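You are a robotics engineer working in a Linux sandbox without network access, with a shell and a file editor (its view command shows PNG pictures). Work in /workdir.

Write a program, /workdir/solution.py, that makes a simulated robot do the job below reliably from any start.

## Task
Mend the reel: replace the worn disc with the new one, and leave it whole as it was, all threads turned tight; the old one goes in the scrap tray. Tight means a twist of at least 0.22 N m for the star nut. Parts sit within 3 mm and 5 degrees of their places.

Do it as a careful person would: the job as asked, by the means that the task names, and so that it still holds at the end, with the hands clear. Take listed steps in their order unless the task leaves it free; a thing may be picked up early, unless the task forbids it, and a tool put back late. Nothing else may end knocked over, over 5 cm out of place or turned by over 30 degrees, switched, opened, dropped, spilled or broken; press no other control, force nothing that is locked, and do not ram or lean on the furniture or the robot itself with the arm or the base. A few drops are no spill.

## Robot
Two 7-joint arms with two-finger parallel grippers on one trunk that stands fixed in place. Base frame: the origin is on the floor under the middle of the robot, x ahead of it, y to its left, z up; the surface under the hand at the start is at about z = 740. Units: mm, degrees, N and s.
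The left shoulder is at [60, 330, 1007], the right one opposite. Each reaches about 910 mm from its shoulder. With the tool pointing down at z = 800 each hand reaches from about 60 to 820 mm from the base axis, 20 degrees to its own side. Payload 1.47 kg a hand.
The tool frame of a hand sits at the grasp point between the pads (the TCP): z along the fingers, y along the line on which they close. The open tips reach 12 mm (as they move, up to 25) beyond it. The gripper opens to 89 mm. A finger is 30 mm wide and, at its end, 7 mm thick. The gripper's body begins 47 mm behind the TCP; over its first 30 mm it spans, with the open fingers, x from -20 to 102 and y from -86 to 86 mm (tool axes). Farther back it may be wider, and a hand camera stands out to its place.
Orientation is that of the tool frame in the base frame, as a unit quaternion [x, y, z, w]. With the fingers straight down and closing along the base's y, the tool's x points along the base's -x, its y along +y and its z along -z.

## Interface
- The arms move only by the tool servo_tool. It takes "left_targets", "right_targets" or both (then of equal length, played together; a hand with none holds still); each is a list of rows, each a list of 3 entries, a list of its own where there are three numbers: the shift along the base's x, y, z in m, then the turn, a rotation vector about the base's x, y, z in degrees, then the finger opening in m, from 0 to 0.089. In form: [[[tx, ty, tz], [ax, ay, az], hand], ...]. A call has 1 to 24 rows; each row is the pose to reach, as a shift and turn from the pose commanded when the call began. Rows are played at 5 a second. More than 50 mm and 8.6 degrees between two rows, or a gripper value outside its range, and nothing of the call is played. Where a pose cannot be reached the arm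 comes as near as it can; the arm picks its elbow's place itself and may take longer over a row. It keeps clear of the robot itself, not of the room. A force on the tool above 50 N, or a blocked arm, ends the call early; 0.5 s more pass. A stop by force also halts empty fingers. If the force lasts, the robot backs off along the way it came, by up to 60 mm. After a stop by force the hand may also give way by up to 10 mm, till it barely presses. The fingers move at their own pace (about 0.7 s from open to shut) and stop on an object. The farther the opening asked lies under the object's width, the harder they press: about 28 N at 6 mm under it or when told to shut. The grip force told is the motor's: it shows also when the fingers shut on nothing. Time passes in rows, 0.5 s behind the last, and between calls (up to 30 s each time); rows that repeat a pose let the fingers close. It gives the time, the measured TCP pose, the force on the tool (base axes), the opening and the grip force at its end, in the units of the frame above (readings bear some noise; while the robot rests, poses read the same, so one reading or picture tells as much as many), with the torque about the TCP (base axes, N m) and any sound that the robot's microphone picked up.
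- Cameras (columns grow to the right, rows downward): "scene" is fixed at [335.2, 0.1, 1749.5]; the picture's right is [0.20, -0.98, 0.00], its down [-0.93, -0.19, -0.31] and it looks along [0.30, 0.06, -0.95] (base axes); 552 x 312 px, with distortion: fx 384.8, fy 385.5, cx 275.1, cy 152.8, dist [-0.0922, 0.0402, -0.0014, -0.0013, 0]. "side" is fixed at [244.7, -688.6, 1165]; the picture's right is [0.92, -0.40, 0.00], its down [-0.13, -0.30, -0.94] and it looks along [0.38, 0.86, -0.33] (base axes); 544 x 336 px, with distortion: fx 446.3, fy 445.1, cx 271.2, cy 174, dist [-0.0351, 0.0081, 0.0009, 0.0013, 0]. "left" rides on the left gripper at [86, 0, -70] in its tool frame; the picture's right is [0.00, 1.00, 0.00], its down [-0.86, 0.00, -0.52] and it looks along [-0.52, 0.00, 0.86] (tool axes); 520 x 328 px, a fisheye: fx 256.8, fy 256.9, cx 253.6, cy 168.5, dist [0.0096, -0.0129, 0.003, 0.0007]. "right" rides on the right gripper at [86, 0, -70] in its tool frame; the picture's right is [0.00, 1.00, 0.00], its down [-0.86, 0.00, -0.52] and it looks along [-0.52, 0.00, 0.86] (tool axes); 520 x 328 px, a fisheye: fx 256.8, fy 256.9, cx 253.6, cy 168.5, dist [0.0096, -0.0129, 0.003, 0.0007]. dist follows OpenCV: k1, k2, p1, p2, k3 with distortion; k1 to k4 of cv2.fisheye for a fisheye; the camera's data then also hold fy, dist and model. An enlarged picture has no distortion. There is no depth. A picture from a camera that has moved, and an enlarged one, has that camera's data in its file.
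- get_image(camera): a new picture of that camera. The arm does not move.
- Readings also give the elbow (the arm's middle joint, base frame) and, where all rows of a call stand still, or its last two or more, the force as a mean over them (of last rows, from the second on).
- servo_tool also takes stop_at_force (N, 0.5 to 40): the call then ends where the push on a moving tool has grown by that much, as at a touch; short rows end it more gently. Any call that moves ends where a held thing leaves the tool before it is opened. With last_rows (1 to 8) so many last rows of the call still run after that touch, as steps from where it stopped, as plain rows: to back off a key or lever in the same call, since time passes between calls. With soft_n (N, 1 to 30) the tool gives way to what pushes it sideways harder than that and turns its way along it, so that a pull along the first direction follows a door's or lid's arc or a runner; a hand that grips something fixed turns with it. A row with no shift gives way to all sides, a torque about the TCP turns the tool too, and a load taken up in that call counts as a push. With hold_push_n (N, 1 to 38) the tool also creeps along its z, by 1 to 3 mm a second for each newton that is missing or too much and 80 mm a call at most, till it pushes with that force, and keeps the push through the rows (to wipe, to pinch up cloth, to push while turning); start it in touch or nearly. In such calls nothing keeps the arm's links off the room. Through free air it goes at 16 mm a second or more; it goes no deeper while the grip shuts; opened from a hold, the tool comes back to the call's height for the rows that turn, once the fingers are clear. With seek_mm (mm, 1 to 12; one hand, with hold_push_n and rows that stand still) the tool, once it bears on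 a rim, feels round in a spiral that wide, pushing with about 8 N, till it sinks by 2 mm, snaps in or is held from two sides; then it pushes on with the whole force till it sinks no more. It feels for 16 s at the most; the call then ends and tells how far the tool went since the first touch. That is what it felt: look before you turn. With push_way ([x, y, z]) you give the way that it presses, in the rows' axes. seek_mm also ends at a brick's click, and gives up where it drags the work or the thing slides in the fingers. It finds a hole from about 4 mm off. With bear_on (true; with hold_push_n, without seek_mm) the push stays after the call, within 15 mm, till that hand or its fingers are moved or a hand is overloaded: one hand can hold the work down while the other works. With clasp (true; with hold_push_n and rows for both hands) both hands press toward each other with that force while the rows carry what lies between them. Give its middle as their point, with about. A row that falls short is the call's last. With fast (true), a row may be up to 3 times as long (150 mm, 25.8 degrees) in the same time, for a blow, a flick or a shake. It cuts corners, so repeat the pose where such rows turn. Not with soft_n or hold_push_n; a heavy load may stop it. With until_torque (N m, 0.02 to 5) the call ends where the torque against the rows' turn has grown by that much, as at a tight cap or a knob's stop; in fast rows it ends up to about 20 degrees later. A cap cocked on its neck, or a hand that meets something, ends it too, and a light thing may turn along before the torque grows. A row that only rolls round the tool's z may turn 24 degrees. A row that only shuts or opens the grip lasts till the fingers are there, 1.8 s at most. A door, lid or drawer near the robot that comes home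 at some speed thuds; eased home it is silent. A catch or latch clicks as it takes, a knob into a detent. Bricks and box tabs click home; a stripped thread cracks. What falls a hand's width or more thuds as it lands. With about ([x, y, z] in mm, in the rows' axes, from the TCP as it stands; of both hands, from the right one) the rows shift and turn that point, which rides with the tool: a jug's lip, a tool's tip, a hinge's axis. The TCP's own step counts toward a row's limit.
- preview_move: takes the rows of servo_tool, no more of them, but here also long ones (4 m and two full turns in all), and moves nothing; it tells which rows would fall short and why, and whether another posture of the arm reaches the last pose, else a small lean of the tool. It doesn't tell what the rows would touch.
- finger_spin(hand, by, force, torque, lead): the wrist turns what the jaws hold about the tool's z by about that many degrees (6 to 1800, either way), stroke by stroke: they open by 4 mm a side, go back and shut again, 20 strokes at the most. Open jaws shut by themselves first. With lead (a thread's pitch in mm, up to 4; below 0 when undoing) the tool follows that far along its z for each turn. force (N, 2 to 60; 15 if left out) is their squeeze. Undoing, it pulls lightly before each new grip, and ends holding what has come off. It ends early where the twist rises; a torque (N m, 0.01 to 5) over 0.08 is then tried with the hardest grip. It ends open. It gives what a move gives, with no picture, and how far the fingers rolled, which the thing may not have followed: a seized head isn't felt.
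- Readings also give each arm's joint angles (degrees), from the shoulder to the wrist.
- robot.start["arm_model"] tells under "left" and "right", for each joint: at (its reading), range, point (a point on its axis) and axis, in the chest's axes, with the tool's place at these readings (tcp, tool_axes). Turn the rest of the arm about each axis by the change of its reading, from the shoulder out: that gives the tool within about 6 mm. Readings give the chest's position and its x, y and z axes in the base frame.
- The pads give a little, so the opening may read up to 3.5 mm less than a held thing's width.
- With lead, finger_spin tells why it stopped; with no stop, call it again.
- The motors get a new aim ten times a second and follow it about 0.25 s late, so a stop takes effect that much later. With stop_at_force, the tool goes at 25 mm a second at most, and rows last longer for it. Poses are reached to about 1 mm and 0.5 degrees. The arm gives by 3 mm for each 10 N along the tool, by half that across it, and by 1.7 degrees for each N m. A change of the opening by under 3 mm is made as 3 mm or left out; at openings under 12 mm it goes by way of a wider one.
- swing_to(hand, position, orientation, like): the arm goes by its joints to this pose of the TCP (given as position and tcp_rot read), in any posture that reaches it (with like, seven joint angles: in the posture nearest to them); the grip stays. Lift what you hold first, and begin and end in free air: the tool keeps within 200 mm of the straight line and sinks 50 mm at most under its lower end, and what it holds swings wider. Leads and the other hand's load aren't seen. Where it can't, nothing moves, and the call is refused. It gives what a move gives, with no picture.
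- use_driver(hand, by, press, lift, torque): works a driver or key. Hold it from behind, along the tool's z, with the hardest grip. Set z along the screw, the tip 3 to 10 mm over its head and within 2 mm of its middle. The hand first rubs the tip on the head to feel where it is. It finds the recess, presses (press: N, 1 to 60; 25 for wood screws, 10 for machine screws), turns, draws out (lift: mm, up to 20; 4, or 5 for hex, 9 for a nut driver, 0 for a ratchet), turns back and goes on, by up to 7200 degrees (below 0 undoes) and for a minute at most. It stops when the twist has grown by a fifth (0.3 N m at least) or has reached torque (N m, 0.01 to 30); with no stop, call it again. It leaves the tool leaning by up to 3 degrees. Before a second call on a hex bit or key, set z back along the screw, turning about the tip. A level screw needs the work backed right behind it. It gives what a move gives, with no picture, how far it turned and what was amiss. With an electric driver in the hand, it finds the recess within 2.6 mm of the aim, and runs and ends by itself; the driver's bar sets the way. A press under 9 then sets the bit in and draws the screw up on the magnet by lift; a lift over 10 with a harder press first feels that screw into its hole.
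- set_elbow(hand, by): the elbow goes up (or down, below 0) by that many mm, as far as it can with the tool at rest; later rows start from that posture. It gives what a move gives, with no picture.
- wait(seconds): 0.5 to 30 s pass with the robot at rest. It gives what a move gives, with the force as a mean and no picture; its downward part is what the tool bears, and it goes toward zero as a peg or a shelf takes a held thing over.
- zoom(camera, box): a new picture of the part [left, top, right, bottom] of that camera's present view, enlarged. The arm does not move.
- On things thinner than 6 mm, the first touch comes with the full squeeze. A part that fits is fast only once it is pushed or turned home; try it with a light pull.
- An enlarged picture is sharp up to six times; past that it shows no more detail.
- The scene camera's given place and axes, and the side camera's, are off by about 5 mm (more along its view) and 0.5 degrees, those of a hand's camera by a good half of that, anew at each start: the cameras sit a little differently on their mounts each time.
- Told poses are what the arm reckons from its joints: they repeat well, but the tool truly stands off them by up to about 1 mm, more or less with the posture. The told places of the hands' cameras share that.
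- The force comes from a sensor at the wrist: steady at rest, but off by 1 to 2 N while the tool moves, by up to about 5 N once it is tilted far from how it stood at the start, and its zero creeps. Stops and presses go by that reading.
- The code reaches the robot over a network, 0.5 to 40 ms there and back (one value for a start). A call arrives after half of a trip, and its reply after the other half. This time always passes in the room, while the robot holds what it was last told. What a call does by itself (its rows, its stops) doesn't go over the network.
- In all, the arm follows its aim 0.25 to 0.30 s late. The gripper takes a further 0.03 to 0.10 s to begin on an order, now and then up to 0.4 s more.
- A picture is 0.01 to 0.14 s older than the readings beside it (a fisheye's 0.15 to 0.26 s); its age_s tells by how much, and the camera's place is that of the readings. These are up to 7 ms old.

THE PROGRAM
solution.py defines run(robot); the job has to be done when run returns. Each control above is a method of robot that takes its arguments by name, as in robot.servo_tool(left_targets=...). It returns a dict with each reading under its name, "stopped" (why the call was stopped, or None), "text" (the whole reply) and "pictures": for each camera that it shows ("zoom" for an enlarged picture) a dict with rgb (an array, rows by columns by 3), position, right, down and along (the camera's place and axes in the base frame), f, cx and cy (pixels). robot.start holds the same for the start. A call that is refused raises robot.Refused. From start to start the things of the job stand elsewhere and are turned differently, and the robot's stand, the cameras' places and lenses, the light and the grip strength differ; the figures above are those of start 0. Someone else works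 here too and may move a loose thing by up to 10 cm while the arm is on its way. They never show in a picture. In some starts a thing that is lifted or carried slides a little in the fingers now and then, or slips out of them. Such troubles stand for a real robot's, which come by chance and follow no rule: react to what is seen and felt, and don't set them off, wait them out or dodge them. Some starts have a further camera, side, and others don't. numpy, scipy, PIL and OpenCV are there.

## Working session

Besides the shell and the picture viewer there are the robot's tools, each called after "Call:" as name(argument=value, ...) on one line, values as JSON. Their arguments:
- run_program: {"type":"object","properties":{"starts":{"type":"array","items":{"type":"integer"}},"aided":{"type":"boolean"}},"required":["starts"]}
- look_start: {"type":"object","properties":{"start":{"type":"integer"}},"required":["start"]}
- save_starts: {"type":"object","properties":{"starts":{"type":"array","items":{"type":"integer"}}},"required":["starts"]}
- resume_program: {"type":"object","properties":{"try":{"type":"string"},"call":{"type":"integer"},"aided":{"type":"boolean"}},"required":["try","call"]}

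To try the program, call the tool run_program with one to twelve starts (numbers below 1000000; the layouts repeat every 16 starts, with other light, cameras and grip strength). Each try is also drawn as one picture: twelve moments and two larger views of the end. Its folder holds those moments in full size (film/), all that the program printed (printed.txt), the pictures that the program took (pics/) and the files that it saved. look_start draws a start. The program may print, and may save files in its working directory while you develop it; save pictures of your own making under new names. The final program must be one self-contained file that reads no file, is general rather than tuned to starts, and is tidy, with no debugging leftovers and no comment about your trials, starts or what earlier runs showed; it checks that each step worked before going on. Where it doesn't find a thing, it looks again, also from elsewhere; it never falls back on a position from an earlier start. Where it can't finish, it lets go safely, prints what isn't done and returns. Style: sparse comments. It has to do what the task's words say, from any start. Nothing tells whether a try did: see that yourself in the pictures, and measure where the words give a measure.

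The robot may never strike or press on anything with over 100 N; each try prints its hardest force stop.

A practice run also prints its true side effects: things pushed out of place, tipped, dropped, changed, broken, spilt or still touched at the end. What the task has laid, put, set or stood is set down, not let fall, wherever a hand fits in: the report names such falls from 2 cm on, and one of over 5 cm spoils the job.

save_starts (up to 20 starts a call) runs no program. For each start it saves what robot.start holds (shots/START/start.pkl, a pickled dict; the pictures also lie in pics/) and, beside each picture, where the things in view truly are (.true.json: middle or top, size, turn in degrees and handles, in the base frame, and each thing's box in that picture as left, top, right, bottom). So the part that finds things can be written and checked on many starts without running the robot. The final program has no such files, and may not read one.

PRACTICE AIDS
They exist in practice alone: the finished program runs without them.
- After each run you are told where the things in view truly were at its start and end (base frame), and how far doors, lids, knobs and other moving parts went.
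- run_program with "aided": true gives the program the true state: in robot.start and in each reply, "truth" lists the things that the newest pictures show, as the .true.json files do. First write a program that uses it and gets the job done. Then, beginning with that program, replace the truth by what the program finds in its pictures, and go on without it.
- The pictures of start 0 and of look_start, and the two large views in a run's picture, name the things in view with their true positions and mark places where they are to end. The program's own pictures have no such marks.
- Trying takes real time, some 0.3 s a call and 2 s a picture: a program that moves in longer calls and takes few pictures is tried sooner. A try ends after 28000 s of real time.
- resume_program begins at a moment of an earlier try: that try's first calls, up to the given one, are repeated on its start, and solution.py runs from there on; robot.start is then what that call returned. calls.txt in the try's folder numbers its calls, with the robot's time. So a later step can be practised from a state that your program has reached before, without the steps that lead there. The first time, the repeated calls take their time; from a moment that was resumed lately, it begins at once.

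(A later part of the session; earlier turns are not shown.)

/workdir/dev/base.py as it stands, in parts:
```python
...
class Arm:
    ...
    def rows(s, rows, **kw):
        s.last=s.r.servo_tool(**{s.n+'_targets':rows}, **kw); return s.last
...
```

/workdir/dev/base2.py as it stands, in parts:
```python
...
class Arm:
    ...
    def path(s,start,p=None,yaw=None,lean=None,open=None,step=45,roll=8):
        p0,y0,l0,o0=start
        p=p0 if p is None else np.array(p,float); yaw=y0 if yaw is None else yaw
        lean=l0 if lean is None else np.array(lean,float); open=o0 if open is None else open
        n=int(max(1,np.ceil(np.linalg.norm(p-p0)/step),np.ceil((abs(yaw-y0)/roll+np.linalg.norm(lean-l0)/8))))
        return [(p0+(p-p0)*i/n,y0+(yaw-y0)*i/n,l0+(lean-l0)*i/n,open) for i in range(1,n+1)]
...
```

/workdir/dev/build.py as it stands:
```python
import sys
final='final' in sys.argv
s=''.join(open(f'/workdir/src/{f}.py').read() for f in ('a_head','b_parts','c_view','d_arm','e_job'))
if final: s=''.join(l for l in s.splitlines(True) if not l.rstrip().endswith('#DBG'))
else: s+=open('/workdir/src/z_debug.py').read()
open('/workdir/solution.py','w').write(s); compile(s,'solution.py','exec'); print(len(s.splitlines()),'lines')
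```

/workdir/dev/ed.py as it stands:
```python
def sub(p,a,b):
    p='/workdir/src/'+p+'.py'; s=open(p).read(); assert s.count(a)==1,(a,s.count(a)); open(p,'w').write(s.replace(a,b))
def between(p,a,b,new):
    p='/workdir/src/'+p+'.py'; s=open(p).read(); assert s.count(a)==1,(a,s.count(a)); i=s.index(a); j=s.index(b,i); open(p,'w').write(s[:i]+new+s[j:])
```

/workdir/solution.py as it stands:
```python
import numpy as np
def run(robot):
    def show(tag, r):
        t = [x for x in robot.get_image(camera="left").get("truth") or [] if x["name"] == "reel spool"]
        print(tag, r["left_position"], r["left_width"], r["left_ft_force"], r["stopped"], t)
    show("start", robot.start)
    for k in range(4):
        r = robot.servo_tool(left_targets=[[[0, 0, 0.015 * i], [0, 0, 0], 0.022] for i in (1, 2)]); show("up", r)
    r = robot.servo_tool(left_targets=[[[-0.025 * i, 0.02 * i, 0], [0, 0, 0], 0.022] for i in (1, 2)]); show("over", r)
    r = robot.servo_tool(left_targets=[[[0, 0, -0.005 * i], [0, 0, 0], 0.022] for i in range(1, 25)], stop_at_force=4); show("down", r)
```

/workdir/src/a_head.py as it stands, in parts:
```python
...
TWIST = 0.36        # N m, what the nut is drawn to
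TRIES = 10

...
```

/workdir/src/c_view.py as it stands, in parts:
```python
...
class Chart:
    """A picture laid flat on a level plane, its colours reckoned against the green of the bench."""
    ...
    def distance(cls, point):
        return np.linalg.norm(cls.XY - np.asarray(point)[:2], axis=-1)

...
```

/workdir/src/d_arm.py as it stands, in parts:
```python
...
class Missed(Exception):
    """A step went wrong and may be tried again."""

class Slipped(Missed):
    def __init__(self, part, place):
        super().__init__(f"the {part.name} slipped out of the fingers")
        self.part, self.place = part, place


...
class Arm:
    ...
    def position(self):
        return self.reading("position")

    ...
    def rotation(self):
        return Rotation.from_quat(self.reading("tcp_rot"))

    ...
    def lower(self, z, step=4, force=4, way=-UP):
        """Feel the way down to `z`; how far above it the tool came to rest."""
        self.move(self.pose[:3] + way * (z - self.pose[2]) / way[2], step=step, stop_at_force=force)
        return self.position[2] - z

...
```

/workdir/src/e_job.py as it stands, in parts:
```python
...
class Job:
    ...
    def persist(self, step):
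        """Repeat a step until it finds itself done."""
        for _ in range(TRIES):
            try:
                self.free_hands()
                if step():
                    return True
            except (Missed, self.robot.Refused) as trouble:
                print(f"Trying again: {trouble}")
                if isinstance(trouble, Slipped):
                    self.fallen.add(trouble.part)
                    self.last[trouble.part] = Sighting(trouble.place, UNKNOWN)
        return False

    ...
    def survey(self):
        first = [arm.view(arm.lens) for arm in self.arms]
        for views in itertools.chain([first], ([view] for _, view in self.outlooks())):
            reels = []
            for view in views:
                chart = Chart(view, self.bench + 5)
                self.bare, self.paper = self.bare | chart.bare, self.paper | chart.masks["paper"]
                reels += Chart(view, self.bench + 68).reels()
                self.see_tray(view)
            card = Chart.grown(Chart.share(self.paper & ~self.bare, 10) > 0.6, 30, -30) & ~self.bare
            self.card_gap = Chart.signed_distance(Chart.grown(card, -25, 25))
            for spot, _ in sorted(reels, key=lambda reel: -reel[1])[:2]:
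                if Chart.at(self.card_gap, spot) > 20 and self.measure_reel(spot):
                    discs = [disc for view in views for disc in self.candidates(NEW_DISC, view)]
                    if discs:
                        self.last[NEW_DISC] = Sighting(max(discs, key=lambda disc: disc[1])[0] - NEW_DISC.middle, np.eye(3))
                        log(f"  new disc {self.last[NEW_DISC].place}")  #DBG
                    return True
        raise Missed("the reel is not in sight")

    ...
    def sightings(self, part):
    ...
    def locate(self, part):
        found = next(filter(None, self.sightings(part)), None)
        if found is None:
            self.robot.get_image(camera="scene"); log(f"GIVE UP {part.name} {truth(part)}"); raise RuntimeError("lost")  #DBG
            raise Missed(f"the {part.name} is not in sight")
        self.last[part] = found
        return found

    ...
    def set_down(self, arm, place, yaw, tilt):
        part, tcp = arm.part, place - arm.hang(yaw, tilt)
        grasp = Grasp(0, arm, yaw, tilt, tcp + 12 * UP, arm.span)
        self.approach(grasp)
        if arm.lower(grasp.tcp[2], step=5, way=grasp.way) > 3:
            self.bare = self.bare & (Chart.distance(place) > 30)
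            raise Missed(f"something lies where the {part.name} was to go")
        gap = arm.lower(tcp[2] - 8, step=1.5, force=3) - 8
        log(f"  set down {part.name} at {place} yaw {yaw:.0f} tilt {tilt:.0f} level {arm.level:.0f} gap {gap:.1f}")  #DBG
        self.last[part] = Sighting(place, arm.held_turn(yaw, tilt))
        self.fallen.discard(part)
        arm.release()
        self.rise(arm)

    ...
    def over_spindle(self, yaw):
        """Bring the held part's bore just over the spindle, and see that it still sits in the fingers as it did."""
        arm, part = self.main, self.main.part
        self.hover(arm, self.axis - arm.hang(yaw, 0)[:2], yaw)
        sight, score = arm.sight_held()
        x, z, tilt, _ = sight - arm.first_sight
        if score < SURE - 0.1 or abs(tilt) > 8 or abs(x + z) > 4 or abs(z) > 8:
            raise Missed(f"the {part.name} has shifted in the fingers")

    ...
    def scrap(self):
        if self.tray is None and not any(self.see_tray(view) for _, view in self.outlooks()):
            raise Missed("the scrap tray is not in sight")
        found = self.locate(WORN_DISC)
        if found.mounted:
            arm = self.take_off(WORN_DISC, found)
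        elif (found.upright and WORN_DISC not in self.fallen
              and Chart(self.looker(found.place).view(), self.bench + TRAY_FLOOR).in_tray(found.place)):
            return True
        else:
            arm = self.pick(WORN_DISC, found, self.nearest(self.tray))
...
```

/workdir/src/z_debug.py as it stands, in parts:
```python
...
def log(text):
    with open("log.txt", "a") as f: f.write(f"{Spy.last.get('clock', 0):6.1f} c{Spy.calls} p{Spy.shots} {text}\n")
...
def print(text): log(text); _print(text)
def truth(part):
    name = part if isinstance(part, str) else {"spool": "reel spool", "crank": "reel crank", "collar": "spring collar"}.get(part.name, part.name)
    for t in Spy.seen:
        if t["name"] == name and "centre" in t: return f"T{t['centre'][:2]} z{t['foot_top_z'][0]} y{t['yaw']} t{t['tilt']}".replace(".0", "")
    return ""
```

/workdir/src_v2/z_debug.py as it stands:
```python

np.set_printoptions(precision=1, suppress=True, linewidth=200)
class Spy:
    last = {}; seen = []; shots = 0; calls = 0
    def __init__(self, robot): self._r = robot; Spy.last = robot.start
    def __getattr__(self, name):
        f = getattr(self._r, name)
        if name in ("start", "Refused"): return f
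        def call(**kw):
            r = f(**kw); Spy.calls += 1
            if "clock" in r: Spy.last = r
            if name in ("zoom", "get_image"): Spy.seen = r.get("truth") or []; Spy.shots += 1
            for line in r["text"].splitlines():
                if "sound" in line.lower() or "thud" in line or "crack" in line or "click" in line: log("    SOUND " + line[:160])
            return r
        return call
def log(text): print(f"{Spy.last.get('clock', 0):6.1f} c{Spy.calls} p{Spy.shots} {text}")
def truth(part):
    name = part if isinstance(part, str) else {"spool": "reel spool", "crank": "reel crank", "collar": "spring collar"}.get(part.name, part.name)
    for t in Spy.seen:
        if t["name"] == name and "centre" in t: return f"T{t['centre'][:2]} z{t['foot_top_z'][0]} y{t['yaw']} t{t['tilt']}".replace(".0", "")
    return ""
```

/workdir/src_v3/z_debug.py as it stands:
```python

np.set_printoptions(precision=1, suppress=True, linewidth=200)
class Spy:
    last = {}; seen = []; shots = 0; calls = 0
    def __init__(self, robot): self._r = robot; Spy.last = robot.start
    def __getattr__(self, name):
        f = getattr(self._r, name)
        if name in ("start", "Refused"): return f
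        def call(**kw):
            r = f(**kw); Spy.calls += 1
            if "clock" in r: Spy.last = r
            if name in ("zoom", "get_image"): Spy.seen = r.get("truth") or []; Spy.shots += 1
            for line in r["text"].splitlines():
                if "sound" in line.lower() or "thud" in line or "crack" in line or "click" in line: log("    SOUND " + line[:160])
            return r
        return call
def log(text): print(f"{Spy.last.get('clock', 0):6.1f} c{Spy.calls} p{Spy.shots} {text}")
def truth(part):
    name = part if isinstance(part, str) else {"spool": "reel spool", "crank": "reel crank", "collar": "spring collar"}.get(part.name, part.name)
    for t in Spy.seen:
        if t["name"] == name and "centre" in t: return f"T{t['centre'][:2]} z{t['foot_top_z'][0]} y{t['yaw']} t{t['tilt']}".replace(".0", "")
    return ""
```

```bash
cd /workdir && python3 - <<'E'
import sys; sys.path.insert(0,'dev')
from ed import *
sub('e_job',"""        if arm.lower(grasp.tcp[2], step=5, way=grasp.way) > 3:
            self.bare = self.bare & (Chart.distance(place) > 30)
            raise Missed(f"something lies where the {part.name} was to go")
        gap = arm.lower(tcp[2] - 8, step=1.5, force=3) - 8
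        log(f"  set down {part.name} at {place} yaw {yaw:.0f} tilt {tilt:.0f} level {arm.level:.0f} gap {gap:.1f}")  #DBG
""","""        if arm.lower(grasp.tcp[2], step=5, way=grasp.way) > 3:
            self.bare = self.bare & (Chart.distance(place) > 30)
            arm.grasp += arm.rotation.inv().apply((tcp[2] - arm.position[2]) * UP)
            raise Missed(f"the {part.name} met something early, or hangs lower than it did")
        arm.lower(place[2], step=1.5, force=3)
        log(f"  set down {part.name} at {place} yaw {yaw:.0f} tilt {tilt:.0f} level {arm.level:.0f} gap {arm.position[2] - tcp[2]:.1f}")  #DBG
""")
sub('e_job'," or abs(x + z) > 4 or abs(z) > 8:"," or abs(x + z) > 4:")
sub('a_head',"TRIES = 10","TRIES = 18")
sub('d_arm','''class Slipped(Missed):''','''class Hopeless(Exception):
    """Trying again would not help."""


class Slipped(Missed):''')
sub('e_job',"""            except (Missed, self.robot.Refused) as trouble:
""","""            except Hopeless as trouble:
                print(f"Giving up: {trouble}")
                break
            except (Missed, self.robot.Refused) as trouble:
""")
between('e_job',"        found = next(filter(None, self.sightings(part)), None)","        self.last[part] = found\n        return found","""        found = next(filter(None, itertools.chain(self.sightings(part), self.sightings(part))), None)
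        if found is None:
            self.robot.get_image(camera="scene"); log(f"GIVE UP {part.name} {truth(part)}")  #DBG
            raise Hopeless(f"the {part.name} is not in sight")
""")
sub('e_job','''            raise Missed("the scrap tray is not in sight")''','''            raise Hopeless("the scrap tray is not in sight")''')
sub('e_job','''        raise Missed("the reel is not in sight")''','''        raise Hopeless("the reel is not in sight")''')
E
cat > dev/inject.py <<'E'


_run = run
class Butter:
    """Practice only: opens the fingers now and then while a part is carried."""
    def __init__(self, robot):
        self._r = robot; self.left = DROPS; self.width = {"left": 89, "right": 89}; self.z = {"left": 1000, "right": 1000}
        self.rng = np.random.default_rng(int(abs(robot.start["pictures"]["scene"]["position"][0]) * 1000) + SEED)
    def __getattr__(self, name):
        f = getattr(self._r, name)
        if name != "servo_tool": return f
        def call(**kw):
            side = "left" if "left_targets" in kw else "right"; rows = kw[side + "_targets"]
            held = [a.part for a in Butter.job.arms if a.side == side][0]
            far = np.linalg.norm(rows[-1][0]) > 0.04
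            if held and len(kw) == 1 and far and self.left and self.rng.random() < CHANCES.get(held.name, 0.1):
                self.left -= 1; k = int(self.rng.integers(0, max(1, len(rows) - 1)))
                log(f"INJECT {held.name} row {k} of {len(rows)}")
                f(**{side + "_targets": [[a, b, w + 0.022 * (i >= k)] for i, (a, b, w) in enumerate(rows[:k + 2])]})
                r = dict(f(**{side + "_targets": [[[0, 0, 0], [0, 0, 0], rows[0][2]]] * 2}))
                r["stopped"] = "stopped: injected"
                return r
            return f(**kw)
        return call
_init = Job.__init__
def _init2(self, robot): _init(self, robot); Butter.job = self
Job.__init__ = _init2
def run(robot): _run(Butter(robot))
DROPS, SEED = 3, 0
CHANCES = {"crank": 0.2, "star nut": 0.16, "collar": 0.12, "spool": 0.12, "worn disc": 0.25, "new disc": 0.2}
E
python3 dev/build.py && cat dev/inject.py >> solution.py
```

```text
1478 lines
```

Call:
run_program(starts=[28,29,30,31,32,33,34,35,36,37,38,39], aided=true)

```text
start 28: the program ran to its end; ended at 538 s after 333 calls; force stops 0; side effects: none; picture: runs/019_start28/film.png
truly, at the start (base frame, mm): new disc middle [499.0, 51.0, 744.0], turned 4.0 degrees; reel spool middle [590.0, 50.0, 802.0], turned -90.0 degrees; reel crank middle [590.0, 36.0, 835.0], turned -90.0 degrees; spring collar middle [590.0, 50.0, 836.0], turned -90.0 degrees; star nut middle [590.0, 50.0, 847.0], turned -90.0 degrees; worn disc middle [590.0, 50.0, 780.0], turned -90.0 degrees; scrap tray top [589.0, -188.0, 744.0], turned 143.0 degrees; scrap tray middle [589.0, -188.0, 752.0], turned 143.0 degrees
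truly, at the end (base frame, mm): new disc middle [590.0, 50.0, 780.0], turned -12.0 degrees; reel spool middle [590.0, 50.0, 802.0], turned -91.0 degrees; reel crank middle [590.0, 37.0, 835.0], turned -89.0 degrees; spring collar middle [590.0, 51.0, 836.0], turned -92.0 degrees; star nut middle [590.0, 50.0, 847.0], turned 113.0 degrees; worn disc middle [589.0, -191.0, 748.0], turned -88.0 degrees; scrap tray top [589.0, -188.0, 744.0], turned 143.0 degrees; scrap tray middle [589.0, -188.0, 752.0], turned 143.0 degrees
Trying again: the star nut slipped out of the fingers
Trying again: the worn disc slipped out of the fingers
Trying again: the worn disc slipped out of the fingers
Trying again: the fingers did not close on the new disc
The reel is mended.

start 29: the program ran to its end; ended at 505 s after 330 calls; force stops 0; side effects: none; picture: runs/019_start29/film.png
truly, at the start (base frame, mm): new disc middle [486.0, 29.0, 744.0], turned 119.0 degrees; reel spool middle [590.0, 150.0, 802.0], turned -90.0 degrees; reel crank middle [590.0, 136.0, 835.0], turned -90.0 degrees; spring collar middle [590.0, 150.0, 836.0], turned -90.0 degrees; star nut middle [590.0, 150.0, 847.0], turned -90.0 degrees; scrap tray top [533.0, -116.0, 744.0], turned -170.0 degrees; scrap tray middle [533.0, -116.0, 752.0], turned -170.0 degrees
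truly, at the end (base frame, mm): new disc middle [590.0, 150.0, 780.0], turned 120.0 degrees; reel spool middle [590.0, 150.0, 802.0], turned -161.0 degrees; reel crank middle [590.0, 137.0, 835.0], turned -90.0 degrees; spring collar middle [590.0, 150.0, 836.0], turned -112.0 degrees; star nut middle [590.0, 150.0, 847.0], turned 170.0 degrees; worn disc middle [531.0, -113.0, 748.0], turned -89.0 degrees; scrap tray top [533.0, -116.0, 744.0], turned -170.0 degrees
Trying again: the collar slipped out of the fingers
Trying again: the crank slipped out of the fingers
Trying again: the collar slipped out of the fingers
Trying again: the collar slipped out of the fingers
The reel is mended.

start 30: the program ran to its end; ended at 499 s after 321 calls; force stops 0; side effects: none; picture: runs/019_start30/film.png
truly, at the start (base frame, mm): new disc middle [631.0, 30.0, 744.0], turned 103.0 degrees; reel spool middle [640.0, 200.0, 802.0], turned -90.0 degrees; reel crank middle [640.0, 186.0, 835.0], turned -90.0 degrees; spring collar middle [640.0, 200.0, 836.0], turned -90.0 degrees; star nut middle [640.0, 200.0, 847.0], turned -90.0 degrees; worn disc middle [640.0, 200.0, 780.0], turned -90.0 degrees; scrap tray top [583.0, -89.0, 744.0], turned -114.0 degrees; scrap tray middle [583.0, -89.0, 752.0], turned -114.0 degrees
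truly, at the end (base frame, mm): new disc middle [640.0, 200.0, 780.0], turned 111.0 degrees; reel spool middle [640.0, 200.0, 802.0], turned -93.0 degrees; reel crank middle [640.0, 187.0, 835.0], turned -90.0 degrees; spring collar middle [640.0, 201.0, 836.0], turned -90.0 degrees; star nut middle [640.0, 200.0, 847.0], turned 174.0 degrees; worn disc middle [581.0, -86.0, 748.0], turned -21.0 degrees; scrap tray top [583.0, -89.0, 744.0], turned -114.0 degrees
Trying again: the spool slipped out of the fingers
Trying again: the spool slipped out of the fingers
Trying again: the spool slipped out of the fingers
Trying again: the worn disc slipped out of the fingers
The reel is mended.

start 31: the program ran to its end; ended at 995 s after 594 calls; force stops 0; side effects: fr worn on the floor; picture: runs/019_start31/film.png
truly, at the start (base frame, mm): new disc middle [607.0, -1.0, 744.0], turned 146.0 degrees; reel spool middle [640.0, 150.0, 802.0], turned -90.0 degrees; reel crank middle [640.0, 136.0, 835.0], turned -90.0 degrees; spring collar middle [640.0, 150.0, 836.0], turned -90.0 degrees; star nut middle [640.0, 150.0, 847.0], turned -90.0 degrees; worn disc middle [640.0, 150.0, 780.0], turned -90.0 degrees; scrap tray top [560.0, -145.0, 744.0], turned -57.0 degrees; scrap tray middle [560.0, -145.0, 752.0], turned -57.0 degrees
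truly, at the end (base frame, mm): new disc middle [607.0, -1.0, 744.0], turned 146.0 degrees; reel spool middle [586.0, 311.0, 757.0], turned -90.0 degrees; reel crank middle [489.0, 48.0, 756.0], turned -90.0 degrees; spring collar middle [534.0, 251.0, 745.0], turned -90.0 degrees; star nut middle [500.0, 190.0, 746.0], turned 30.0 degrees; worn disc middle [-493.0, -1504.0, 4.0], turned -179.0 degrees; scrap tray top [414.0, 196.0, 744.0], turned -82.0 degrees; scrap tray middle [414.0, 196.0, 752.0], turned -82.0 degrees
Trying again: the worn disc slipped out of the fingers
Trying again: the fingers met something beside the worn disc
Trying again: lost sight of the scrap tray
Trying again: the right arm does not reach
Trying again: the right arm does not reach
Trying again: the right arm does not reach
Trying again: the worn disc slipped out of the fingers
Trying again: the worn disc met something early, or hangs lower than it did
Trying again: the worn disc slipped out of the fingers
Trying again: the fingers met something beside the worn disc
Trying again: the worn disc has been moved
Trying again: the worn disc has been moved
Trying again: the worn disc has been moved
Trying again: the worn disc has been moved
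Trying again: the fingers did not close on the worn disc
Trying again: the fingers met something beside the worn disc
Trying again: the fingers met something beside the worn disc
Trying again: the fingers did not close on the worn disc
Not done: put the worn disc in the scrap tray; put on the new disc; put on the spool; put on the crank; put on the collar; screw on the star nut and tighten it

start 32: the program ran to its end; ended at 516 s after 305 calls; force stops 0; side effects: none; picture: runs/019_start32/film.png
truly, at the start (base frame, mm): new disc middle [604.0, -8.0, 744.0], turned 118.0 degrees; reel spool middle [590.0, 150.0, 802.0], turned -90.0 degrees; reel crank middle [590.0, 136.0, 835.0], turned -90.0 degrees; spring collar middle [590.0, 150.0, 836.0], turned -90.0 degrees; star nut middle [590.0, 150.0, 847.0], turned -90.0 degrees; scrap tray top [658.0, -152.0, 744.0], turned -81.0 degrees
truly, at the end (base frame, mm): new disc middle [590.0, 150.0, 780.0], turned 146.0 degrees; reel spool middle [590.0, 150.0, 802.0], turned -91.0 degrees; reel crank middle [590.0, 137.0, 835.0], turned -92.0 degrees; spring collar middle [590.0, 151.0, 836.0], turned -92.0 degrees; star nut middle [590.0, 150.0, 847.0], turned 109.0 degrees; worn disc middle [651.0, -155.0, 748.0], turned -89.0 degrees; scrap tray top [657.0, -152.0, 744.0], turned -81.0 degrees
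Trying again: the star nut slipped out of the fingers
Trying again: the collar slipped out of the fingers
Trying again: the crank slipped out of the fingers
The reel is mended.

start 33: the program ran to its end; ended at 556 s after 344 calls; force stops 0; side effects: none; picture: runs/019_start33/film.png
truly, at the start (base frame, mm): new disc middle [509.0, -244.0, 744.0], turned 130.0 degrees; reel spool middle [590.0, 50.0, 802.0], turned -90.0 degrees; reel crank middle [590.0, 36.0, 835.0], turned -90.0 degrees; spring collar middle [590.0, 50.0, 836.0], turned -90.0 degrees; star nut middle [590.0, 50.0, 847.0], turned -90.0 degrees; scrap tray top [696.0, -198.0, 744.0], turned -88.0 degrees; scrap tray middle [696.0, -198.0, 752.0], turned -88.0 degrees; leaflet middle [810.0, 103.0, 873.0], turned -88.0 degrees
truly, at the end (base frame, mm): new disc middle [590.0, 50.0, 780.0], turned 136.0 degrees; reel spool middle [590.0, 50.0, 802.0], turned 106.0 degrees; reel crank middle [590.0, 37.0, 835.0], turned -91.0 degrees; spring collar middle [590.0, 51.0, 836.0], turned -91.0 degrees; star nut middle [590.0, 50.0, 847.0], turned 52.0 degrees; worn disc middle [697.0, -200.0, 748.0], turned -112.0 degrees; scrap tray top [696.0, -198.0, 744.0], turned -88.0 degrees
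Trying again: the spool slipped out of the fingers
Trying again: the worn disc slipped out of the fingers
Trying again: the worn disc slipped out of the fingers
The reel is mended.

start 34: the program ran to its end; ended at 497 s after 314 calls; force stops 0; side effects: none; picture: runs/019_start34/film.png
truly, at the start (base frame, mm): new disc middle [646.0, 45.0, 744.0], turned 178.0 degrees; reel spool middle [640.0, 200.0, 802.0], turned -90.0 degrees; reel crank middle [640.0, 186.0, 835.0], turned -90.0 degrees; spring collar middle [640.0, 200.0, 836.0], turned -90.0 degrees; star nut middle [640.0, 200.0, 847.0], turned -90.0 degrees; worn disc middle [640.0, 200.0, 780.0], turned -90.0 degrees; scrap tray top [653.0, -77.0, 744.0], turned 180.0 degrees
truly, at the end (base frame, mm): new disc middle [640.0, 200.0, 780.0], turned 173.0 degrees; reel spool middle [640.0, 200.0, 802.0], turned -63.0 degrees; reel crank middle [639.0, 187.0, 835.0], turned -93.0 degrees; spring collar middle [640.0, 200.0, 836.0], turned -93.0 degrees; star nut middle [640.0, 200.0, 847.0], turned 176.0 degrees; worn disc middle [652.0, -80.0, 748.0], turned -89.0 degrees; scrap tray top [653.0, -77.0, 744.0], turned 180.0 degrees
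Trying again: the star nut slipped out of the fingers
Trying again: the spool slipped out of the fingers
Trying again: the new disc slipped out of the fingers
The reel is mended.

start 35: the program ran to its end; ended at 494 s after 337 calls; force stops 0; side effects: fr worn was dropped, not set down; picture: runs/019_start35/film.png
truly, at the start (base frame, mm): new disc middle [545.0, -9.0, 744.0], turned 163.0 degrees; reel spool middle [640.0, 100.0, 802.0], turned -90.0 degrees; reel crank middle [640.0, 86.0, 835.0], turned -90.0 degrees; spring collar middle [640.0, 100.0, 836.0], turned -90.0 degrees; star nut middle [640.0, 100.0, 847.0], turned -90.0 degrees; worn disc middle [640.0, 100.0, 780.0], turned -90.0 degrees; scrap tray top [664.0, -145.0, 744.0], turned 105.0 degrees
truly, at the end (base frame, mm): new disc middle [640.0, 100.0, 780.0], turned 136.0 degrees; reel spool middle [640.0, 100.0, 802.0], turned -90.0 degrees; reel crank middle [640.0, 87.0, 835.0], turned -90.0 degrees; spring collar middle [640.0, 100.0, 836.0], turned -92.0 degrees; star nut middle [640.0, 100.0, 847.0], turned -67.0 degrees; worn disc middle [666.0, -151.0, 748.0], turned -81.0 degrees; scrap tray top [664.0, -145.0, 744.0], turned 105.0 degrees
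Trying again: the spool slipped out of the fingers
Trying again: the worn disc slipped out of the fingers
Trying again: the new disc slipped out of the fingers
The reel is mended.

start 36: the program ran to its end; ended at 462 s after 305 calls; force stops 0; side effects: none; picture: runs/019_start36/film.png
truly, at the start (base frame, mm): new disc middle [476.0, 60.0, 744.0], turned -57.0 degrees; reel spool middle [640.0, 150.0, 802.0], turned -90.0 degrees; reel crank middle [640.0, 136.0, 835.0], turned -90.0 degrees; spring collar middle [640.0, 150.0, 836.0], turned -90.0 degrees; star nut middle [640.0, 150.0, 847.0], turned -90.0 degrees; scrap tray top [516.0, -119.0, 744.0], turned -63.0 degrees; scrap tray middle [516.0, -119.0, 752.0], turned -63.0 degrees
truly, at the end (base frame, mm): new disc middle [640.0, 150.0, 780.0], turned -56.0 degrees; reel spool middle [640.0, 150.0, 802.0], turned -91.0 degrees; reel crank middle [640.0, 137.0, 835.0], turned -91.0 degrees; spring collar middle [640.0, 150.0, 836.0], turned -94.0 degrees; star nut middle [640.0, 150.0, 847.0], turned 49.0 degrees; worn disc middle [520.0, -123.0, 748.0], turned -89.0 degrees; scrap tray top [516.0, -119.0, 744.0], turned -63.0 degrees; scrap tray middle [516.0, -119.0, 752.0], turned -63.0 degrees
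Trying again: the new disc slipped out of the fingers
The reel is mended.

start 37: the program ran to its end; ended at 571 s after 361 calls; force stops 0; side effects: none; picture: runs/019_start37/film.png
truly, at the start (base frame, mm): new disc middle [601.0, -11.0, 744.0], turned -84.0 degrees; reel spool middle [590.0, 100.0, 802.0], turned -90.0 degrees; reel crank middle [590.0, 86.0, 835.0], turned -90.0 degrees; star nut middle [590.0, 100.0, 847.0], turned -90.0 degrees; scrap tray top [467.0, -69.0, 744.0], turned -105.0 degrees; scrap tray middle [467.0, -69.0, 752.0], turned -105.0 degrees
truly, at the end (base frame, mm): new disc middle [590.0, 100.0, 780.0], turned -127.0 degrees; reel spool middle [590.0, 100.0, 802.0], turned -93.0 degrees; reel crank middle [590.0, 87.0, 835.0], turned -91.0 degrees; spring collar middle [590.0, 101.0, 836.0], turned -91.0 degrees; star nut middle [590.0, 100.0, 847.0], turned 169.0 degrees; worn disc middle [469.0, -68.0, 748.0], turned -88.0 degrees; scrap tray top [467.0, -69.0, 744.0], turned -105.0 degrees
Trying again: the star nut slipped out of the fingers
Trying again: the spool slipped out of the fingers
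Trying again: the new disc slipped out of the fingers
Trying again: the fingers met something beside the new disc
The reel is mended.

start 38: the program ran to its end; ended at 582 s after 350 calls; force stops 0; side effects: none; picture: runs/019_start38/film.png
truly, at the start (base frame, mm): new disc middle [512.0, -64.0, 744.0], turned -20.0 degrees; reel spool middle [640.0, 100.0, 802.0], turned -90.0 degrees; reel crank middle [640.0, 86.0, 835.0], turned -90.0 degrees; spring collar middle [640.0, 100.0, 836.0], turned -90.0 degrees; star nut middle [640.0, 100.0, 847.0], turned -90.0 degrees; worn disc middle [640.0, 100.0, 780.0], turned -90.0 degrees; scrap tray top [657.0, -142.0, 744.0], turned -67.0 degrees; scrap tray middle [657.0, -142.0, 752.0], turned -67.0 degrees
truly, at the end (base frame, mm): new disc middle [640.0, 100.0, 780.0], turned -16.0 degrees; reel spool middle [640.0, 100.0, 802.0], turned -90.0 degrees; reel crank middle [640.0, 87.0, 835.0], turned -92.0 degrees; spring collar middle [640.0, 101.0, 836.0], turned -92.0 degrees; star nut middle [640.0, 100.0, 847.0], turned -126.0 degrees; worn disc middle [660.0, -145.0, 748.0], turned -89.0 degrees; scrap tray top [657.0, -142.0, 744.0], turned -67.0 degrees
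Trying again: the crank slipped out of the fingers
Trying again: the worn disc slipped out of the fingers
Trying again: the new disc slipped out of the fingers
The reel is mended.

start 39: the program ran to its end; ended at 794 s after 437 calls; force stops 0; side effects: none; picture: runs/019_start39/film.png
truly, at the start (base frame, mm): new disc middle [673.0, -109.0, 744.0], turned 85.0 degrees; reel spool middle [640.0, 100.0, 802.0], turned -90.0 degrees; reel crank middle [640.0, 86.0, 835.0], turned -90.0 degrees; spring collar middle [640.0, 100.0, 836.0], turned -90.0 degrees; star nut middle [640.0, 100.0, 847.0], turned -90.0 degrees; scrap tray top [558.0, -123.0, 744.0], turned 178.0 degrees; scrap tray middle [558.0, -123.0, 752.0], turned 178.0 degrees
truly, at the end (base frame, mm): new disc middle [640.0, 100.0, 780.0], turned 67.0 degrees; reel spool middle [640.0, 100.0, 802.0], turned -90.0 degrees; reel crank middle [640.0, 87.0, 835.0], turned -91.0 degrees; spring collar middle [640.0, 100.0, 836.0], turned -90.0 degrees; star nut middle [640.0, 100.0, 847.0], turned -7.0 degrees; worn disc middle [559.0, -127.0, 748.0], turned -90.0 degrees; scrap tray top [558.0, -123.0, 744.0], turned 178.0 degrees
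Trying again: the star nut slipped out of the fingers
Trying again: the crank slipped out of the fingers
Trying again: the crank slipped out of the fingers
Trying again: the fingers did not close on the crank
Trying again: the crank slipped out of the fingers
The reel is mended.
```

```bash
cd /workdir && sed -n '/DONE take off the spool/,$p' runs/019_start31/log.txt | cut -c1-175 | head -90
```

```text
 187.5 c112 p12 DONE take off the spool
 189.9 c113 p12       hover left [639.7 150.8 899.2  89.3   0. ] j [ 14.6  29.6   3.2  88.2  -1.7  62.2 -72.5]
 189.9 c114 p13   mounted? worn disc +0.8 yaw 0.0 score 0.53 T[640, 150] z776 y-90 t0
 192.3 c115 p13       hover left [639.7 155.1 899.2  89.3  26. ] j [ -1.5  27.5  12.4  95.8  24.3  55.6 -94.9]
 198.9 c117 p13   grip worn disc [639.6 154.4 803.2] w 38.1 f 25.8 F [ 2.1 -0.1  0.8]
 200.8 c118 p13   plan cost 26.0 (26.0) left yaw 90 tilt 26 span 38.1 tcp [ 561.2 -139.1  773.5]
 200.8 c118 p13 INJECT worn disc row 5 of 8
 205.4 c119 p13     stop [ 561.5 -110.4  886.4] F [0.4 0.4 0.4]  injected
 205.4 c119 p13     LOST worn disc [ 561.5 -110.4  886.4] w 25.9
 205.4 c119 p13 Trying again: the worn disc slipped out of the fingers
 208.3 c122 p13       hover left [ 561.5 -110.4  899.2   90.     0. ] j [ 38.5  44.4   4.7  64.   -3.6  71.7 -46.8]
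 208.3 c124 p15   anyhow? worn disc [556.  -78.  743.7] -> [556.4 -91.5 756.6] bore [ 33.8 -54.7  76.6] score 0.88 T[559, -93] z739 y-111 t40
 210.6 c125 p15       hover left [558.2 -94.3 899.2  60.    0. ] j [ 35.3  40.7   8.   70.4  -5.5  69.2 -76.7]
 214.3 c127 p16       hover left [558.2 -94.3 899.2 180.    0. ] j [ 47.8  40.8 -11.3  70.7   8.   68.9  36.1]
 218.1 c129 p17       hover left [558.2 -94.3 899.2 300.    0. ] j [ 60.6  44.6 -32.4  69.7  23.4  71.8 148.7]
 218.1 c130 p18   all round worn disc [556.9 -90.5 755.4] bore [ 33.3 -53.5  77.6] yaw -34 score 0.87 T[559, -93] z739 y-111 t40
 218.1 c131 p19   plan cost 92.6 (6.1) right yaw -58 tilt 0 span 38 tcp [553.1 -84.5 778. ]
 228.2 c134 p19     swing right [  12.1  -15.2  -30.5  125.    -8.5   68.2 -104.3] [ 440.1 -480.3  999.7]
 230.1 c135 p19        -> [  4.1  17.   25.9  96.8  -8.   68.1 -89.8] [552.6 -84.1 969.1]
 231.3 c136 p19       hover right [553.1 -84.5 899.2 -58.1   0. ] j [  4.5  20.9  24.9 103.5 -10.3  58.  -88.4]
 236.3 c138 p19 Trying again: the fingers met something beside the worn disc
 241.8 c142 p19     swing left [ 49.6 -30.  -60.2 123.9 -26.5  73.8 -89.1] [439.9 480.  999. ]
 244.7 c143 p19        -> [ 33.   39.1  12.1  61.9  -7.5  79.7 -46.4] [557.4 -89.5 969.4]
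 246.6 c144 p19       hover left [556.9 -90.5 899.2  90.    0. ] j [ 32.8  40.4  11.7  71.2  -8.5  69.2 -44.9]
 246.6 c146 p21   anyhow? worn disc [560.  -88.  743.7] -> [557.  -91.2 756.6] bore [ 33.4 -54.5  76.9] score 0.88 T[559, -94] z739 y-111 t40
 248.8 c147 p21       hover left [558.8 -94.  899.2  60.    0. ] j [ 29.4  41.9  17.3  69.6 -12.2  70.1 -73.3]
 252.6 c149 p22       hover left [558.8 -94.  899.2 180.    0. ] j [42.5 41.  -3.1 69.5  1.9 69.6 39.7]
 256.3 c151 p23       hover left [558.8 -94.  899.2 300.    0. ] j [ 55.   42.7 -23.   69.9  16.5  70.5 152.1]
 256.3 c152 p24   all round worn disc [556.6 -90.8 755.6] bore [ 33.7 -53.4  77.6] yaw -76 score 0.85 T[559, -94] z739 y-111 t40
 256.3 c153 p25   plan cost 98.7 (6.1) right yaw -58 tilt 0 span 38 tcp [ 563.5 -101.7  778.2]
 266.3 c156 p25     swing right [ -21.9  -13.1    0.4  125.5    0.    67.3 -111.8] [ 439.9 -479.7  999. ]
 268.4 c157 p25        -> [  4.1  17.   23.1  96.5  -7.   67.9 -93.4] [ 564.1 -103.2  969.5]
 270.3 c158 p25       hover right [ 563.5 -101.7  899.2  -57.7    0. ] j [  4.7  20.7  22.4 103.4  -9.1  57.5 -91.7]
 280.9 c161 p25   grip worn disc [ 563.3 -101.   777.9] w 39.7 f 25.9 F [ 0.5 -0.1  0.4]
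 283.0 c162 p25   plan cost 39.1 (39.1) right yaw -90 tilt -27 span 39.7 tcp [ 561.2 -143.5  774.4]
 285.3 c163 p25       hover right [ 561.2 -113.9  891.7  -90.   -27.1] j [ 23.   30.2  12.5  89.6 -29.1  78.9 -45.2]
 285.3 c164 p26 Trying again: lost sight of the scrap tray
 287.8 c165 p26       hover right [390.8 159.2 887.  -90.  -30. ] j [ 56.2  59.9  16.3  39.8 -26.2 109.2 -24.5]
 288.5 c166 p26     short [-26.4 -37.2  43.1  -0.1   0.3] [ 60.5  72.4  12.8  17.4 -26.2 117.1 -29.1] ['s far as the arm can: row 1 (row 1: the arm is stretched; short by 6.0 
 288.5 c166 p26     elbow [ 195.2  -67.9 1047. ] [ 60.5  72.4  12.8  17.4 -26.2 117.1 -29.1] [395.6 168.2 878.9]
 289.4 c167 p26        -> [ 199.   -73.9 1068. ] [ 59.1  68.2  13.5  25.6 -25.8 113.8 -27.5] [396.  167.5 877.3]
 290.4 c168 p26     short [-25.7 -37.1  39.4  -0.1   0.2] [ 59.2  68.1  12.6  26.  -25.  113.2 -27.6] [' far as the arm can: row 1 (row 1: the arm is stretched; short by 19.0 
 290.4 c168 p26     elbow [ 198.7  -74.  1069.1] [ 59.2  68.1  12.6  26.  -25.  113.2 -27.6] [396.3 168.3 875.2]
 291.7 c169 p26        -> [ 198.7  -74.  1069.1] [ 59.2  68.1  12.6  26.  -25.  113.2 -27.6] [396.3 168.2 875.1]
 291.7 c169 p26 Trying again: the right arm does not reach
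 293.7 c171 p26       hover right [390.8 159.2 886.2 -90.1 -30. ] j [ 56.5  59.   14.4  41.2 -24.7 108.2 -24.8]
 294.9 c172 p26     short [-25.4 -37.5  40.4   0.1   0. ] [ 60.6  71.2   9.5  20.  -23.3 115.7 -29.3] ['s far as the arm can: row 1 (row 1: the arm is stretched; short by 4.0 
 294.9 c172 p26     elbow [ 197.2  -68.9 1052. ] [ 60.6  71.2   9.5  20.  -23.3 115.7 -29.3] [396.6 167.9 876.2]
 295.8 c173 p26        -> [ 197.9  -73.9 1069. ] [ 59.9  68.    9.8  26.  -22.9 113.2 -28.3] [396.1 167.9 875.9]
 296.6 c174 p26     short [-25.6 -37.1  40.1   0.1   0. ] [ 60.3  69.6   9.6  23.1 -23.  114.4 -28.8] [' far as the arm can: row 1 (row 1: the arm is stretched; short by 19.0 
 296.6 c174 p26     elbow [ 197.   -70.9 1060.8] [ 60.3  69.6   9.6  23.1 -23.  114.4 -28.8] [396.4 168.3 875.9]
 297.6 c175 p26        -> [ 197.   -70.9 1060.8] [ 60.3  69.6   9.6  23.1 -23.  114.3 -28.8] [396.4 168.3 875.7]
 297.6 c175 p26 Trying again: the right arm does not reach
 299.6 c177 p26       hover right [390.7 159.2 886.1 -89.8 -30. ] j [ 58.6  58.5   9.2  41.7 -21.  107.3 -26.2]
 301.0 c178 p26     short [-23.7 -36.7  36.8  -0.1   0.1] [ 63.   69.5  -4.1  23.7 -11.4 112.8 -31.4] [' far as the arm can: row 2 (row 2: the arm is stretched; short by 20.0 
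 301.0 c178 p26     elbow [ 195.9  -71.1 1061.1] [ 63.   69.5  -4.1  23.7 -11.4 112.8 -31.4] [398.2 168.7 872.6]
 301.8 c179 p26        -> [ 195.9  -71.1 1061.1] [ 63.   69.5  -4.1  23.8 -11.4 112.8 -31.4] [398.  168.7 872.6]
 302.7 c180 p26     short [-23.7 -36.4  36.3   0.    0.1] [ 63.   69.8  -4.2  23.2 -11.3 112.9 -31.5] [' far as the arm can: row 1 (row 1: the arm is stretched; short by 18.0 
 302.7 c180 p26     elbow [ 196.2  -71.  1059.1] [ 63.   69.8  -4.2  23.2 -11.3 112.9 -31.5] [398.2 169.  872.1]
 303.5 c181 p26        -> [ 196.2  -71.  1059.1] [ 63.   69.8  -4.2  23.2 -11.3 112.8 -31.4] [398.6 169.7 871.7]
 303.5 c181 p26 Trying again: the right arm does not reach
 305.5 c183 p26       hover right [390.7 159.2 886.2 -89.8 -30. ] j [ 61.6  58.2   1.1  41.8 -14.7 106.6 -28.7]
 305.5 c183 p26 INJECT worn disc row 0 of 4
 307.8 c184 p26     stop [396.6 167.7 876.1] F [ 0.3 -0.2  0.7]  injected
 307.8 c184 p26     LOST worn disc [396.6 167.7 876.1] w 25.9
 307.8 c184 p26 Trying again: the worn disc slipped out of the fingers
 313.8 c188 p26     swing left [ 37.8 -22.3 -52.2 124.5 -18.2  70.6 -96. ] [439.8 479.5 999. ]
 316.9 c189 p26        -> [  2.8   6.4  31.2 109.9  -3.7  64.6 -84.5] [479.9  60.8 969.6]
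 317.8 c190 p26       hover left [ 480.    60.  1009.2   60.     0. ] j [  2.9   5.   31.2 104.9  -2.8  70.9 -85.1]
 320.1 c192 p27       hover left [396.6 167.7 899.2  90.    0. ] j [ -0.9 -14.6  26.2 142.6   8.3  50.7 -70.9]
 320.1 c194 p29   anyhow? worn disc [328.  158.  743.7] -> [340.8 142.  765.2] bore [ 4.7 99.9 -1.8] score 0.69 T[341, 147] z737 y177 t90
 322.6 c195 p29       hover left [341.1 147.2 899.2  60.    0. ] j [  7.  -23.2  25.7 149.5  12.3  52.3 -96.5]
 326.3 c197 p30       hover left [341.1 147.2 899.2 180.    0. ] j [-15.1 -30.2  46.4 148.5  26.1  56.3  11.9]
 330.0 c199 p31       hover left [341.1 147.2 899.2 300.    0. ] j [-36.1 -49.1  63.  146.3  45.9  68.9 115.6]
 330.0 c200 p32   all round worn disc [340.4 151.8 762.8] bore [ -4.2 -99.9   1.8] yaw -177 score 0.73 T[341, 147] z737 y177 t90
 330.0 c201 p33   plan cost 101.8 (13.1) left yaw 88 tilt -8 span 38 tcp [339.7 134.7 780.4]
 340.2 c203 p33       hover left [339.3 125.7 899.2  87.6  -8. ] j [ -1.4 -19.7  39.9 143.7   7.   56.4 -60.4]
 350.8 c206 p33   grip worn disc [340.1 134.4 780.3] w 40.3 f 26.0 F [-0.2  0.2  0.5]
 356.3 c209 p33       hover left [392.  304.1 897.2  90.   56. ] j [  -7.2   -1.7  -19.3  142.1   48.8   78.4 -144.1]
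 360.8 c211 p33 Trying again: the worn disc met something early, or hangs lower than it did
 362.4 c212 p33 INJECT worn disc row 2 of 6
 364.8 c213 p33     SOUND heard: thud
 364.8 c213 p33     stop [390.8 312.3 878.6] F [ 0.1  0.5 -0.1]  injected
 364.8 c213 p33     LOST worn disc [390.8 312.3 878.6] w 25.6
 364.8 c213 p33 Trying again: the worn disc slipped out of the fingers
 365.6 c214 p33     SOUND heard: thud
 368.4 c216 p33       hover left [390.8 312.3 899.2  90.    0. ] j [ -7.3 -22.4  10.1 150.4   5.2  51.8 -91. ]
 368.4 c218 p35   anyhow? worn disc [202.  352.  743.7] -> [257.6 323.1 786.3] bore [-78.9   0.4  61.4] score 0.49 T[-493, -1504] z0 y-179 t0
 370.7 c219 p35       hover left [253.5 323.1 899.2  60.    0. ] j [   0.5  -60.8    1.4  171.7    1.5   69.  -119.5]
 374.4 c221 p36       hover left [253.5 323.1 899.2 180.    0. ] j [-26.8 -66.7  27.9 170.2  26.4  75.4 -22.2]
```

```bash
cd /workdir && sed -n '/DONE take off the spool/,/DONE put the worn/p' runs/019_start35/log.txt | cut -c1-175 | head -40
```

```text
 198.7 c118 p13 DONE take off the spool
 200.5 c119 p13       hover left [639.3 100.3 899.5  90.    0. ] j [ 10.9  34.1  14.6  81.9  -9.3  65.1 -63. ]
 200.5 c120 p14   mounted? worn disc +0.7 yaw 0.0 score 0.62 T[640, 100] z776 y-90 t0
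 202.1 c121 p14       hover left [639.3 104.5 899.5  90.   26. ] j [ -7.3  30.8  25.8  94.3  15.5  51.9 -84.5]
 208.4 c123 p14   grip worn disc [639.7 104.1 803.9] w 38.1 f 28.2 F [ 1.3 -0.1 -0.2]
 210.1 c124 p14   plan cost 26.0 (26.0) left yaw 90 tilt 26 span 38.1 tcp [ 658.6 -142.7  773.8]
 212.1 c125 p14       hover left [ 658.6 -114.2  886.4   90.    26. ] j [ 18.8  54.1  22.6  59.    4.8  55.4 -61.8]
 212.1 c126 p15   tray [ 665.4 -149.8] T[664, -145] z740 y105 t0
 212.1 c126 p15 INJECT worn disc row 0 of 2
 214.4 c127 p15     stop [ 658.4 -114.1  842.6] F [ 0.6  0.2 -0.2]  injected
 214.4 c127 p15     LOST worn disc [ 658.4 -114.1  842.6] w 25.9
 214.4 c127 p15 Trying again: the worn disc slipped out of the fingers
 220.5 c131 p15     swing right [ 31.1 -19.8 -46.9 124.8 -15.2  69.6 -98.5] [ 439.8 -479.8  999.8]
 223.1 c132 p15        -> [ 17.6  34.5   3.3  68.6  -1.9  77.  -69.1] [ 658.7 -114.9  969.5]
 225.0 c133 p15       hover right [ 658.4 -114.1  899.5  -90.     0. ] j [ 17.3  36.2   3.7  77.4  -2.4  66.3 -69.1]
 225.0 c135 p17   anyhow? worn disc [ 664. -122.  744.] -> [ 664.3 -117.2  743. ] bore [ -0.   -0.6 100. ] score 0.86 T[663, -118] z744 y-90 t0
 226.6 c136 p17       hover right [ 664.3 -117.   899.5  -90.     0. ] j [ 17.1  37.3   3.5  75.7  -2.3  67.  -69.1]
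 226.6 c137 p18   level? worn disc [ 664.3 -117.   743.5] -> [ 664.5 -117.3  743.5] yaw 0.0 score 0.78 T[663, -118] z744 y-90 t0
 232.2 c139 p19       hover right [ 664.5 -117.3  899.5 -270.     0. ] j [ 38.2  40.5 -28.   74.9  19.2  69.3  99. ]
 232.2 c140 p20   calibrate [ 660.8 -119.4  746.5] yaw 0.0 score 0.87
 237.6 c141 p20       hover right [ 664.5 -117.3  899.5  -90.     0. ] j [ 17.5  37.3   2.8  75.5  -1.9  67.1 -69.6]
 237.6 c142 p21   calibrate [ 664.5 -118.   741.5] yaw 0.0 score 0.84
 237.6 c142 p21   lens error right [-0.7 -1.9  0.5] place [ 662.6 -117.7  743.5]
 238.9 c143 p21       hover right [ 664.5 -117.3  899.5  -80.     0. ] j [ 16.2  37.4   4.7  75.6  -3.1  67.1 -79. ]
 240.1 c145 p22   level? worn disc [ 664.5 -117.3  743.5] -> [ 663.3 -116.8  743.5] yaw 0.0 score 0.82 T[663, -118] z744 y-90 t0
 245.4 c148 p22   grip worn disc [ 662.9 -116.8  769.8] w 37.4 f 27.5 F [0.1 0.4 0.3]
 248.7 c150 p22       hover right [ 665.4 -149.8  884.2  -70.     0. ] j [ 11.3  36.1   7.3  80.5  -4.9  63.8 -90.5]
 248.7 c151 p23   tray [ 663.7 -147. ] T[664, -145] z740 y105 t0
 255.5 c154 p23   set down worn disc at [ 665.4 -149.8  743.5] yaw -70 tilt 0 level 0 gap 0.1
 259.5 c157 p23       hover right [ 665.4 -149.8  899.5  -90.     0. ] j [ 12.7  35.3   5.3  79.   -3.4  65.9 -71.7]
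 259.5 c158 p24   level? worn disc [ 665.4 -149.8  743.5] -> [ 665.4 -151.   743.5] yaw 10.0 score 0.79 T[666, -151] z744 y-81 t0
 259.5 c159 p25 DONE put the worn disc in the scrap tray
```

```bash
cd /workdir && for d in runs/0*; do f=$d/log.txt; [ -f $f ] || f=$d/printed.txt; [ -f $f ] && grep -H "LOST\|INJECT" $f | awk -v d=$d '/INJECT/{inj=1;next} {if(!inj) print d, $0; inj=0}' | sed 's/runs[^ ]* runs[^:]*://; s/  */ /g' | sed "s#^#${d#runs/} #"; done | cut -c1-110; echo; for k in 28 30 33 38; do echo == $k; sed -n '/DONE take off the spool/,/DONE put the worn/p' runs/019_start$k/log.txt | grep "LOST\|anyhow\|all round\|set down\|plan" | cut -c1-150; done
```

```text
013_start11  169.7 c109 p11 LOST crank [454.5 216. 897.9] w 12.0
013_start12  663.0 c486 p122 LOST worn disc [589.5 49.9 899. ] w 27.7
013_start2  115.5 c63 p5 LOST star nut [544. 222.3 900.3] w 23.2
013_start2  145.6 c85 p11 LOST crank [640.3 199.6 900.2] w 12.1
013_start3  152.2 c90 p11 LOST crank [638.8 100.5 899.4] w 12.0
013_start4  193.8 c114 p17 LOST worn disc [639.2 150.8 899.5] w 27.6
013_start6  192.4 c113 p17 LOST worn disc [640.5 100.9 867.7] w 27.6
013_start8  208.4 c124 p22 LOST spool [463.5 -34.6 836.2] w 43.9
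013_start8  260.7 c156 p30 LOST worn disc [ 549.8 -173.1 899.2] w 28.1
013_start8  298.9 c194 p54 LOST worn disc [ 494. -128.7 899.9] w 28.1
013_start8  412.8 c270 p76 LOST crank [354.5 201. 896.2] w 12.4
013_start8  478.8 c325 p92 LOST star nut [458.7 117.8 882.7] w 22.3
014_start11  183.6 c113 p21 LOST crank [690.6 150. 886. ] w 9.7
015_start1  185.6 c111 p21 LOST crank [500. 213.5 811.5] w 9.8
017_start23  158.4 c91 p9 LOST crank [577.6 264.9 886.6] w 10.1
017_start23  394.3 c240 p52 LOST crank [641.4 98.5 886.7] w 10.1
017_start24  119.8 c65 p5 LOST star nut [474.4 109. 885.3] w 20.8
017_start24  288.5 c169 p30 LOST spool [583.6 107.9 889.7] w 42.0
017_start24  387.1 c223 p36 LOST spool [402.7 304.4 903.6] w 22.0
019_start29  333.8 c203 p44 LOST collar [499.3 247.3 830. ] w 10.0
019_start30  172.8 c98 p11 LOST spool [639.1 200.8 889.5] w 42.0
019_start39  532.9 c274 p64 LOST crank [538.6 65.2 884.6] w 9.6

== 28
 218.8 c121 p17     LOST worn disc [589.5  55.1 845.1] w 26.0
 232.5 c129 p18     LOST worn disc [589.7  54.4 858.5] w 26.0
 245.5 c137 p19   plan cost 26.0 (26.0) left yaw 90 tilt 26 span 38.1 tcp [ 588.9 -186.3  773.5]
 254.3 c142 p20   set down worn disc at [ 588.9 -190.5  743.2] yaw 90 tilt 26 level 26 gap 0.2
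== 30
 214.6 c127 p17   plan cost 26.0 (26.0) left yaw 90 tilt 26 span 37.9 tcp [580.8 -83.9 773.6]
 218.9 c128 p17     LOST worn disc [590.3 -11.5 886.1] w 26.0
 222.1 c133 p19   anyhow? worn disc [600.   36.  743.8] -> [607.   31.  749.6] bore [-36.4   0.6  93.1] score 0.88 T[606, 33] z740 y-94 t21
 232.0 c139 p22   all round worn disc [607.1  33.1 746.5] bore [-34.5   1.3  93.9] yaw 178 score 0.86 T[606, 33] z740 y-94 t21
 232.0 c140 p23   plan cost 61.1 (3.1) right yaw -182 tilt 0 span 38 tcp [605.6  33.2 769.8]
 256.0 c149 p23   plan cost 20.2 (20.2) right yaw -90 tilt -20 span 37.9 tcp [580.8 -81.6 773.1]
 267.8 c155 p24   set down worn disc at [580.8 -88.2 743.3] yaw -90 tilt -20 level -20 gap 0.9
== 33
 198.4 c118 p15     LOST worn disc [588.6  53.9 885.6] w 25.9
 211.1 c126 p16   plan cost 39.0 (39.0) left yaw 120 tilt 32 span 38.1 tcp [ 693.1 -194.6  773.7]
 214.0 c127 p16     LOST worn disc [ 660.8 -128.1  885.5] w 25.9
 224.6 c135 p18   anyhow? worn disc [ 436.  -104.   743.3] -> [ 439.6 -105.6  743.7] bore [  0.1  -2.3 100. ] score 0.71 T[439, -108] z740 y-114 t0
 266.6 c157 p24   set down worn disc at [ 696.4 -200.4  742.8] yaw -90 tilt 0 level 0 gap -0.5
== 38
 284.9 c145 p23     LOST worn disc [639.9 105.6 872.2] w 26.0
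 297.7 c153 p24   plan cost 26.0 (26.0) left yaw 90 tilt 26 span 38.0 tcp [ 659.3 -140.5  773.4]
 306.7 c158 p25   set down worn disc at [ 659.3 -144.8  743.1] yaw 90 tilt 26 level 26 gap 0.7
```

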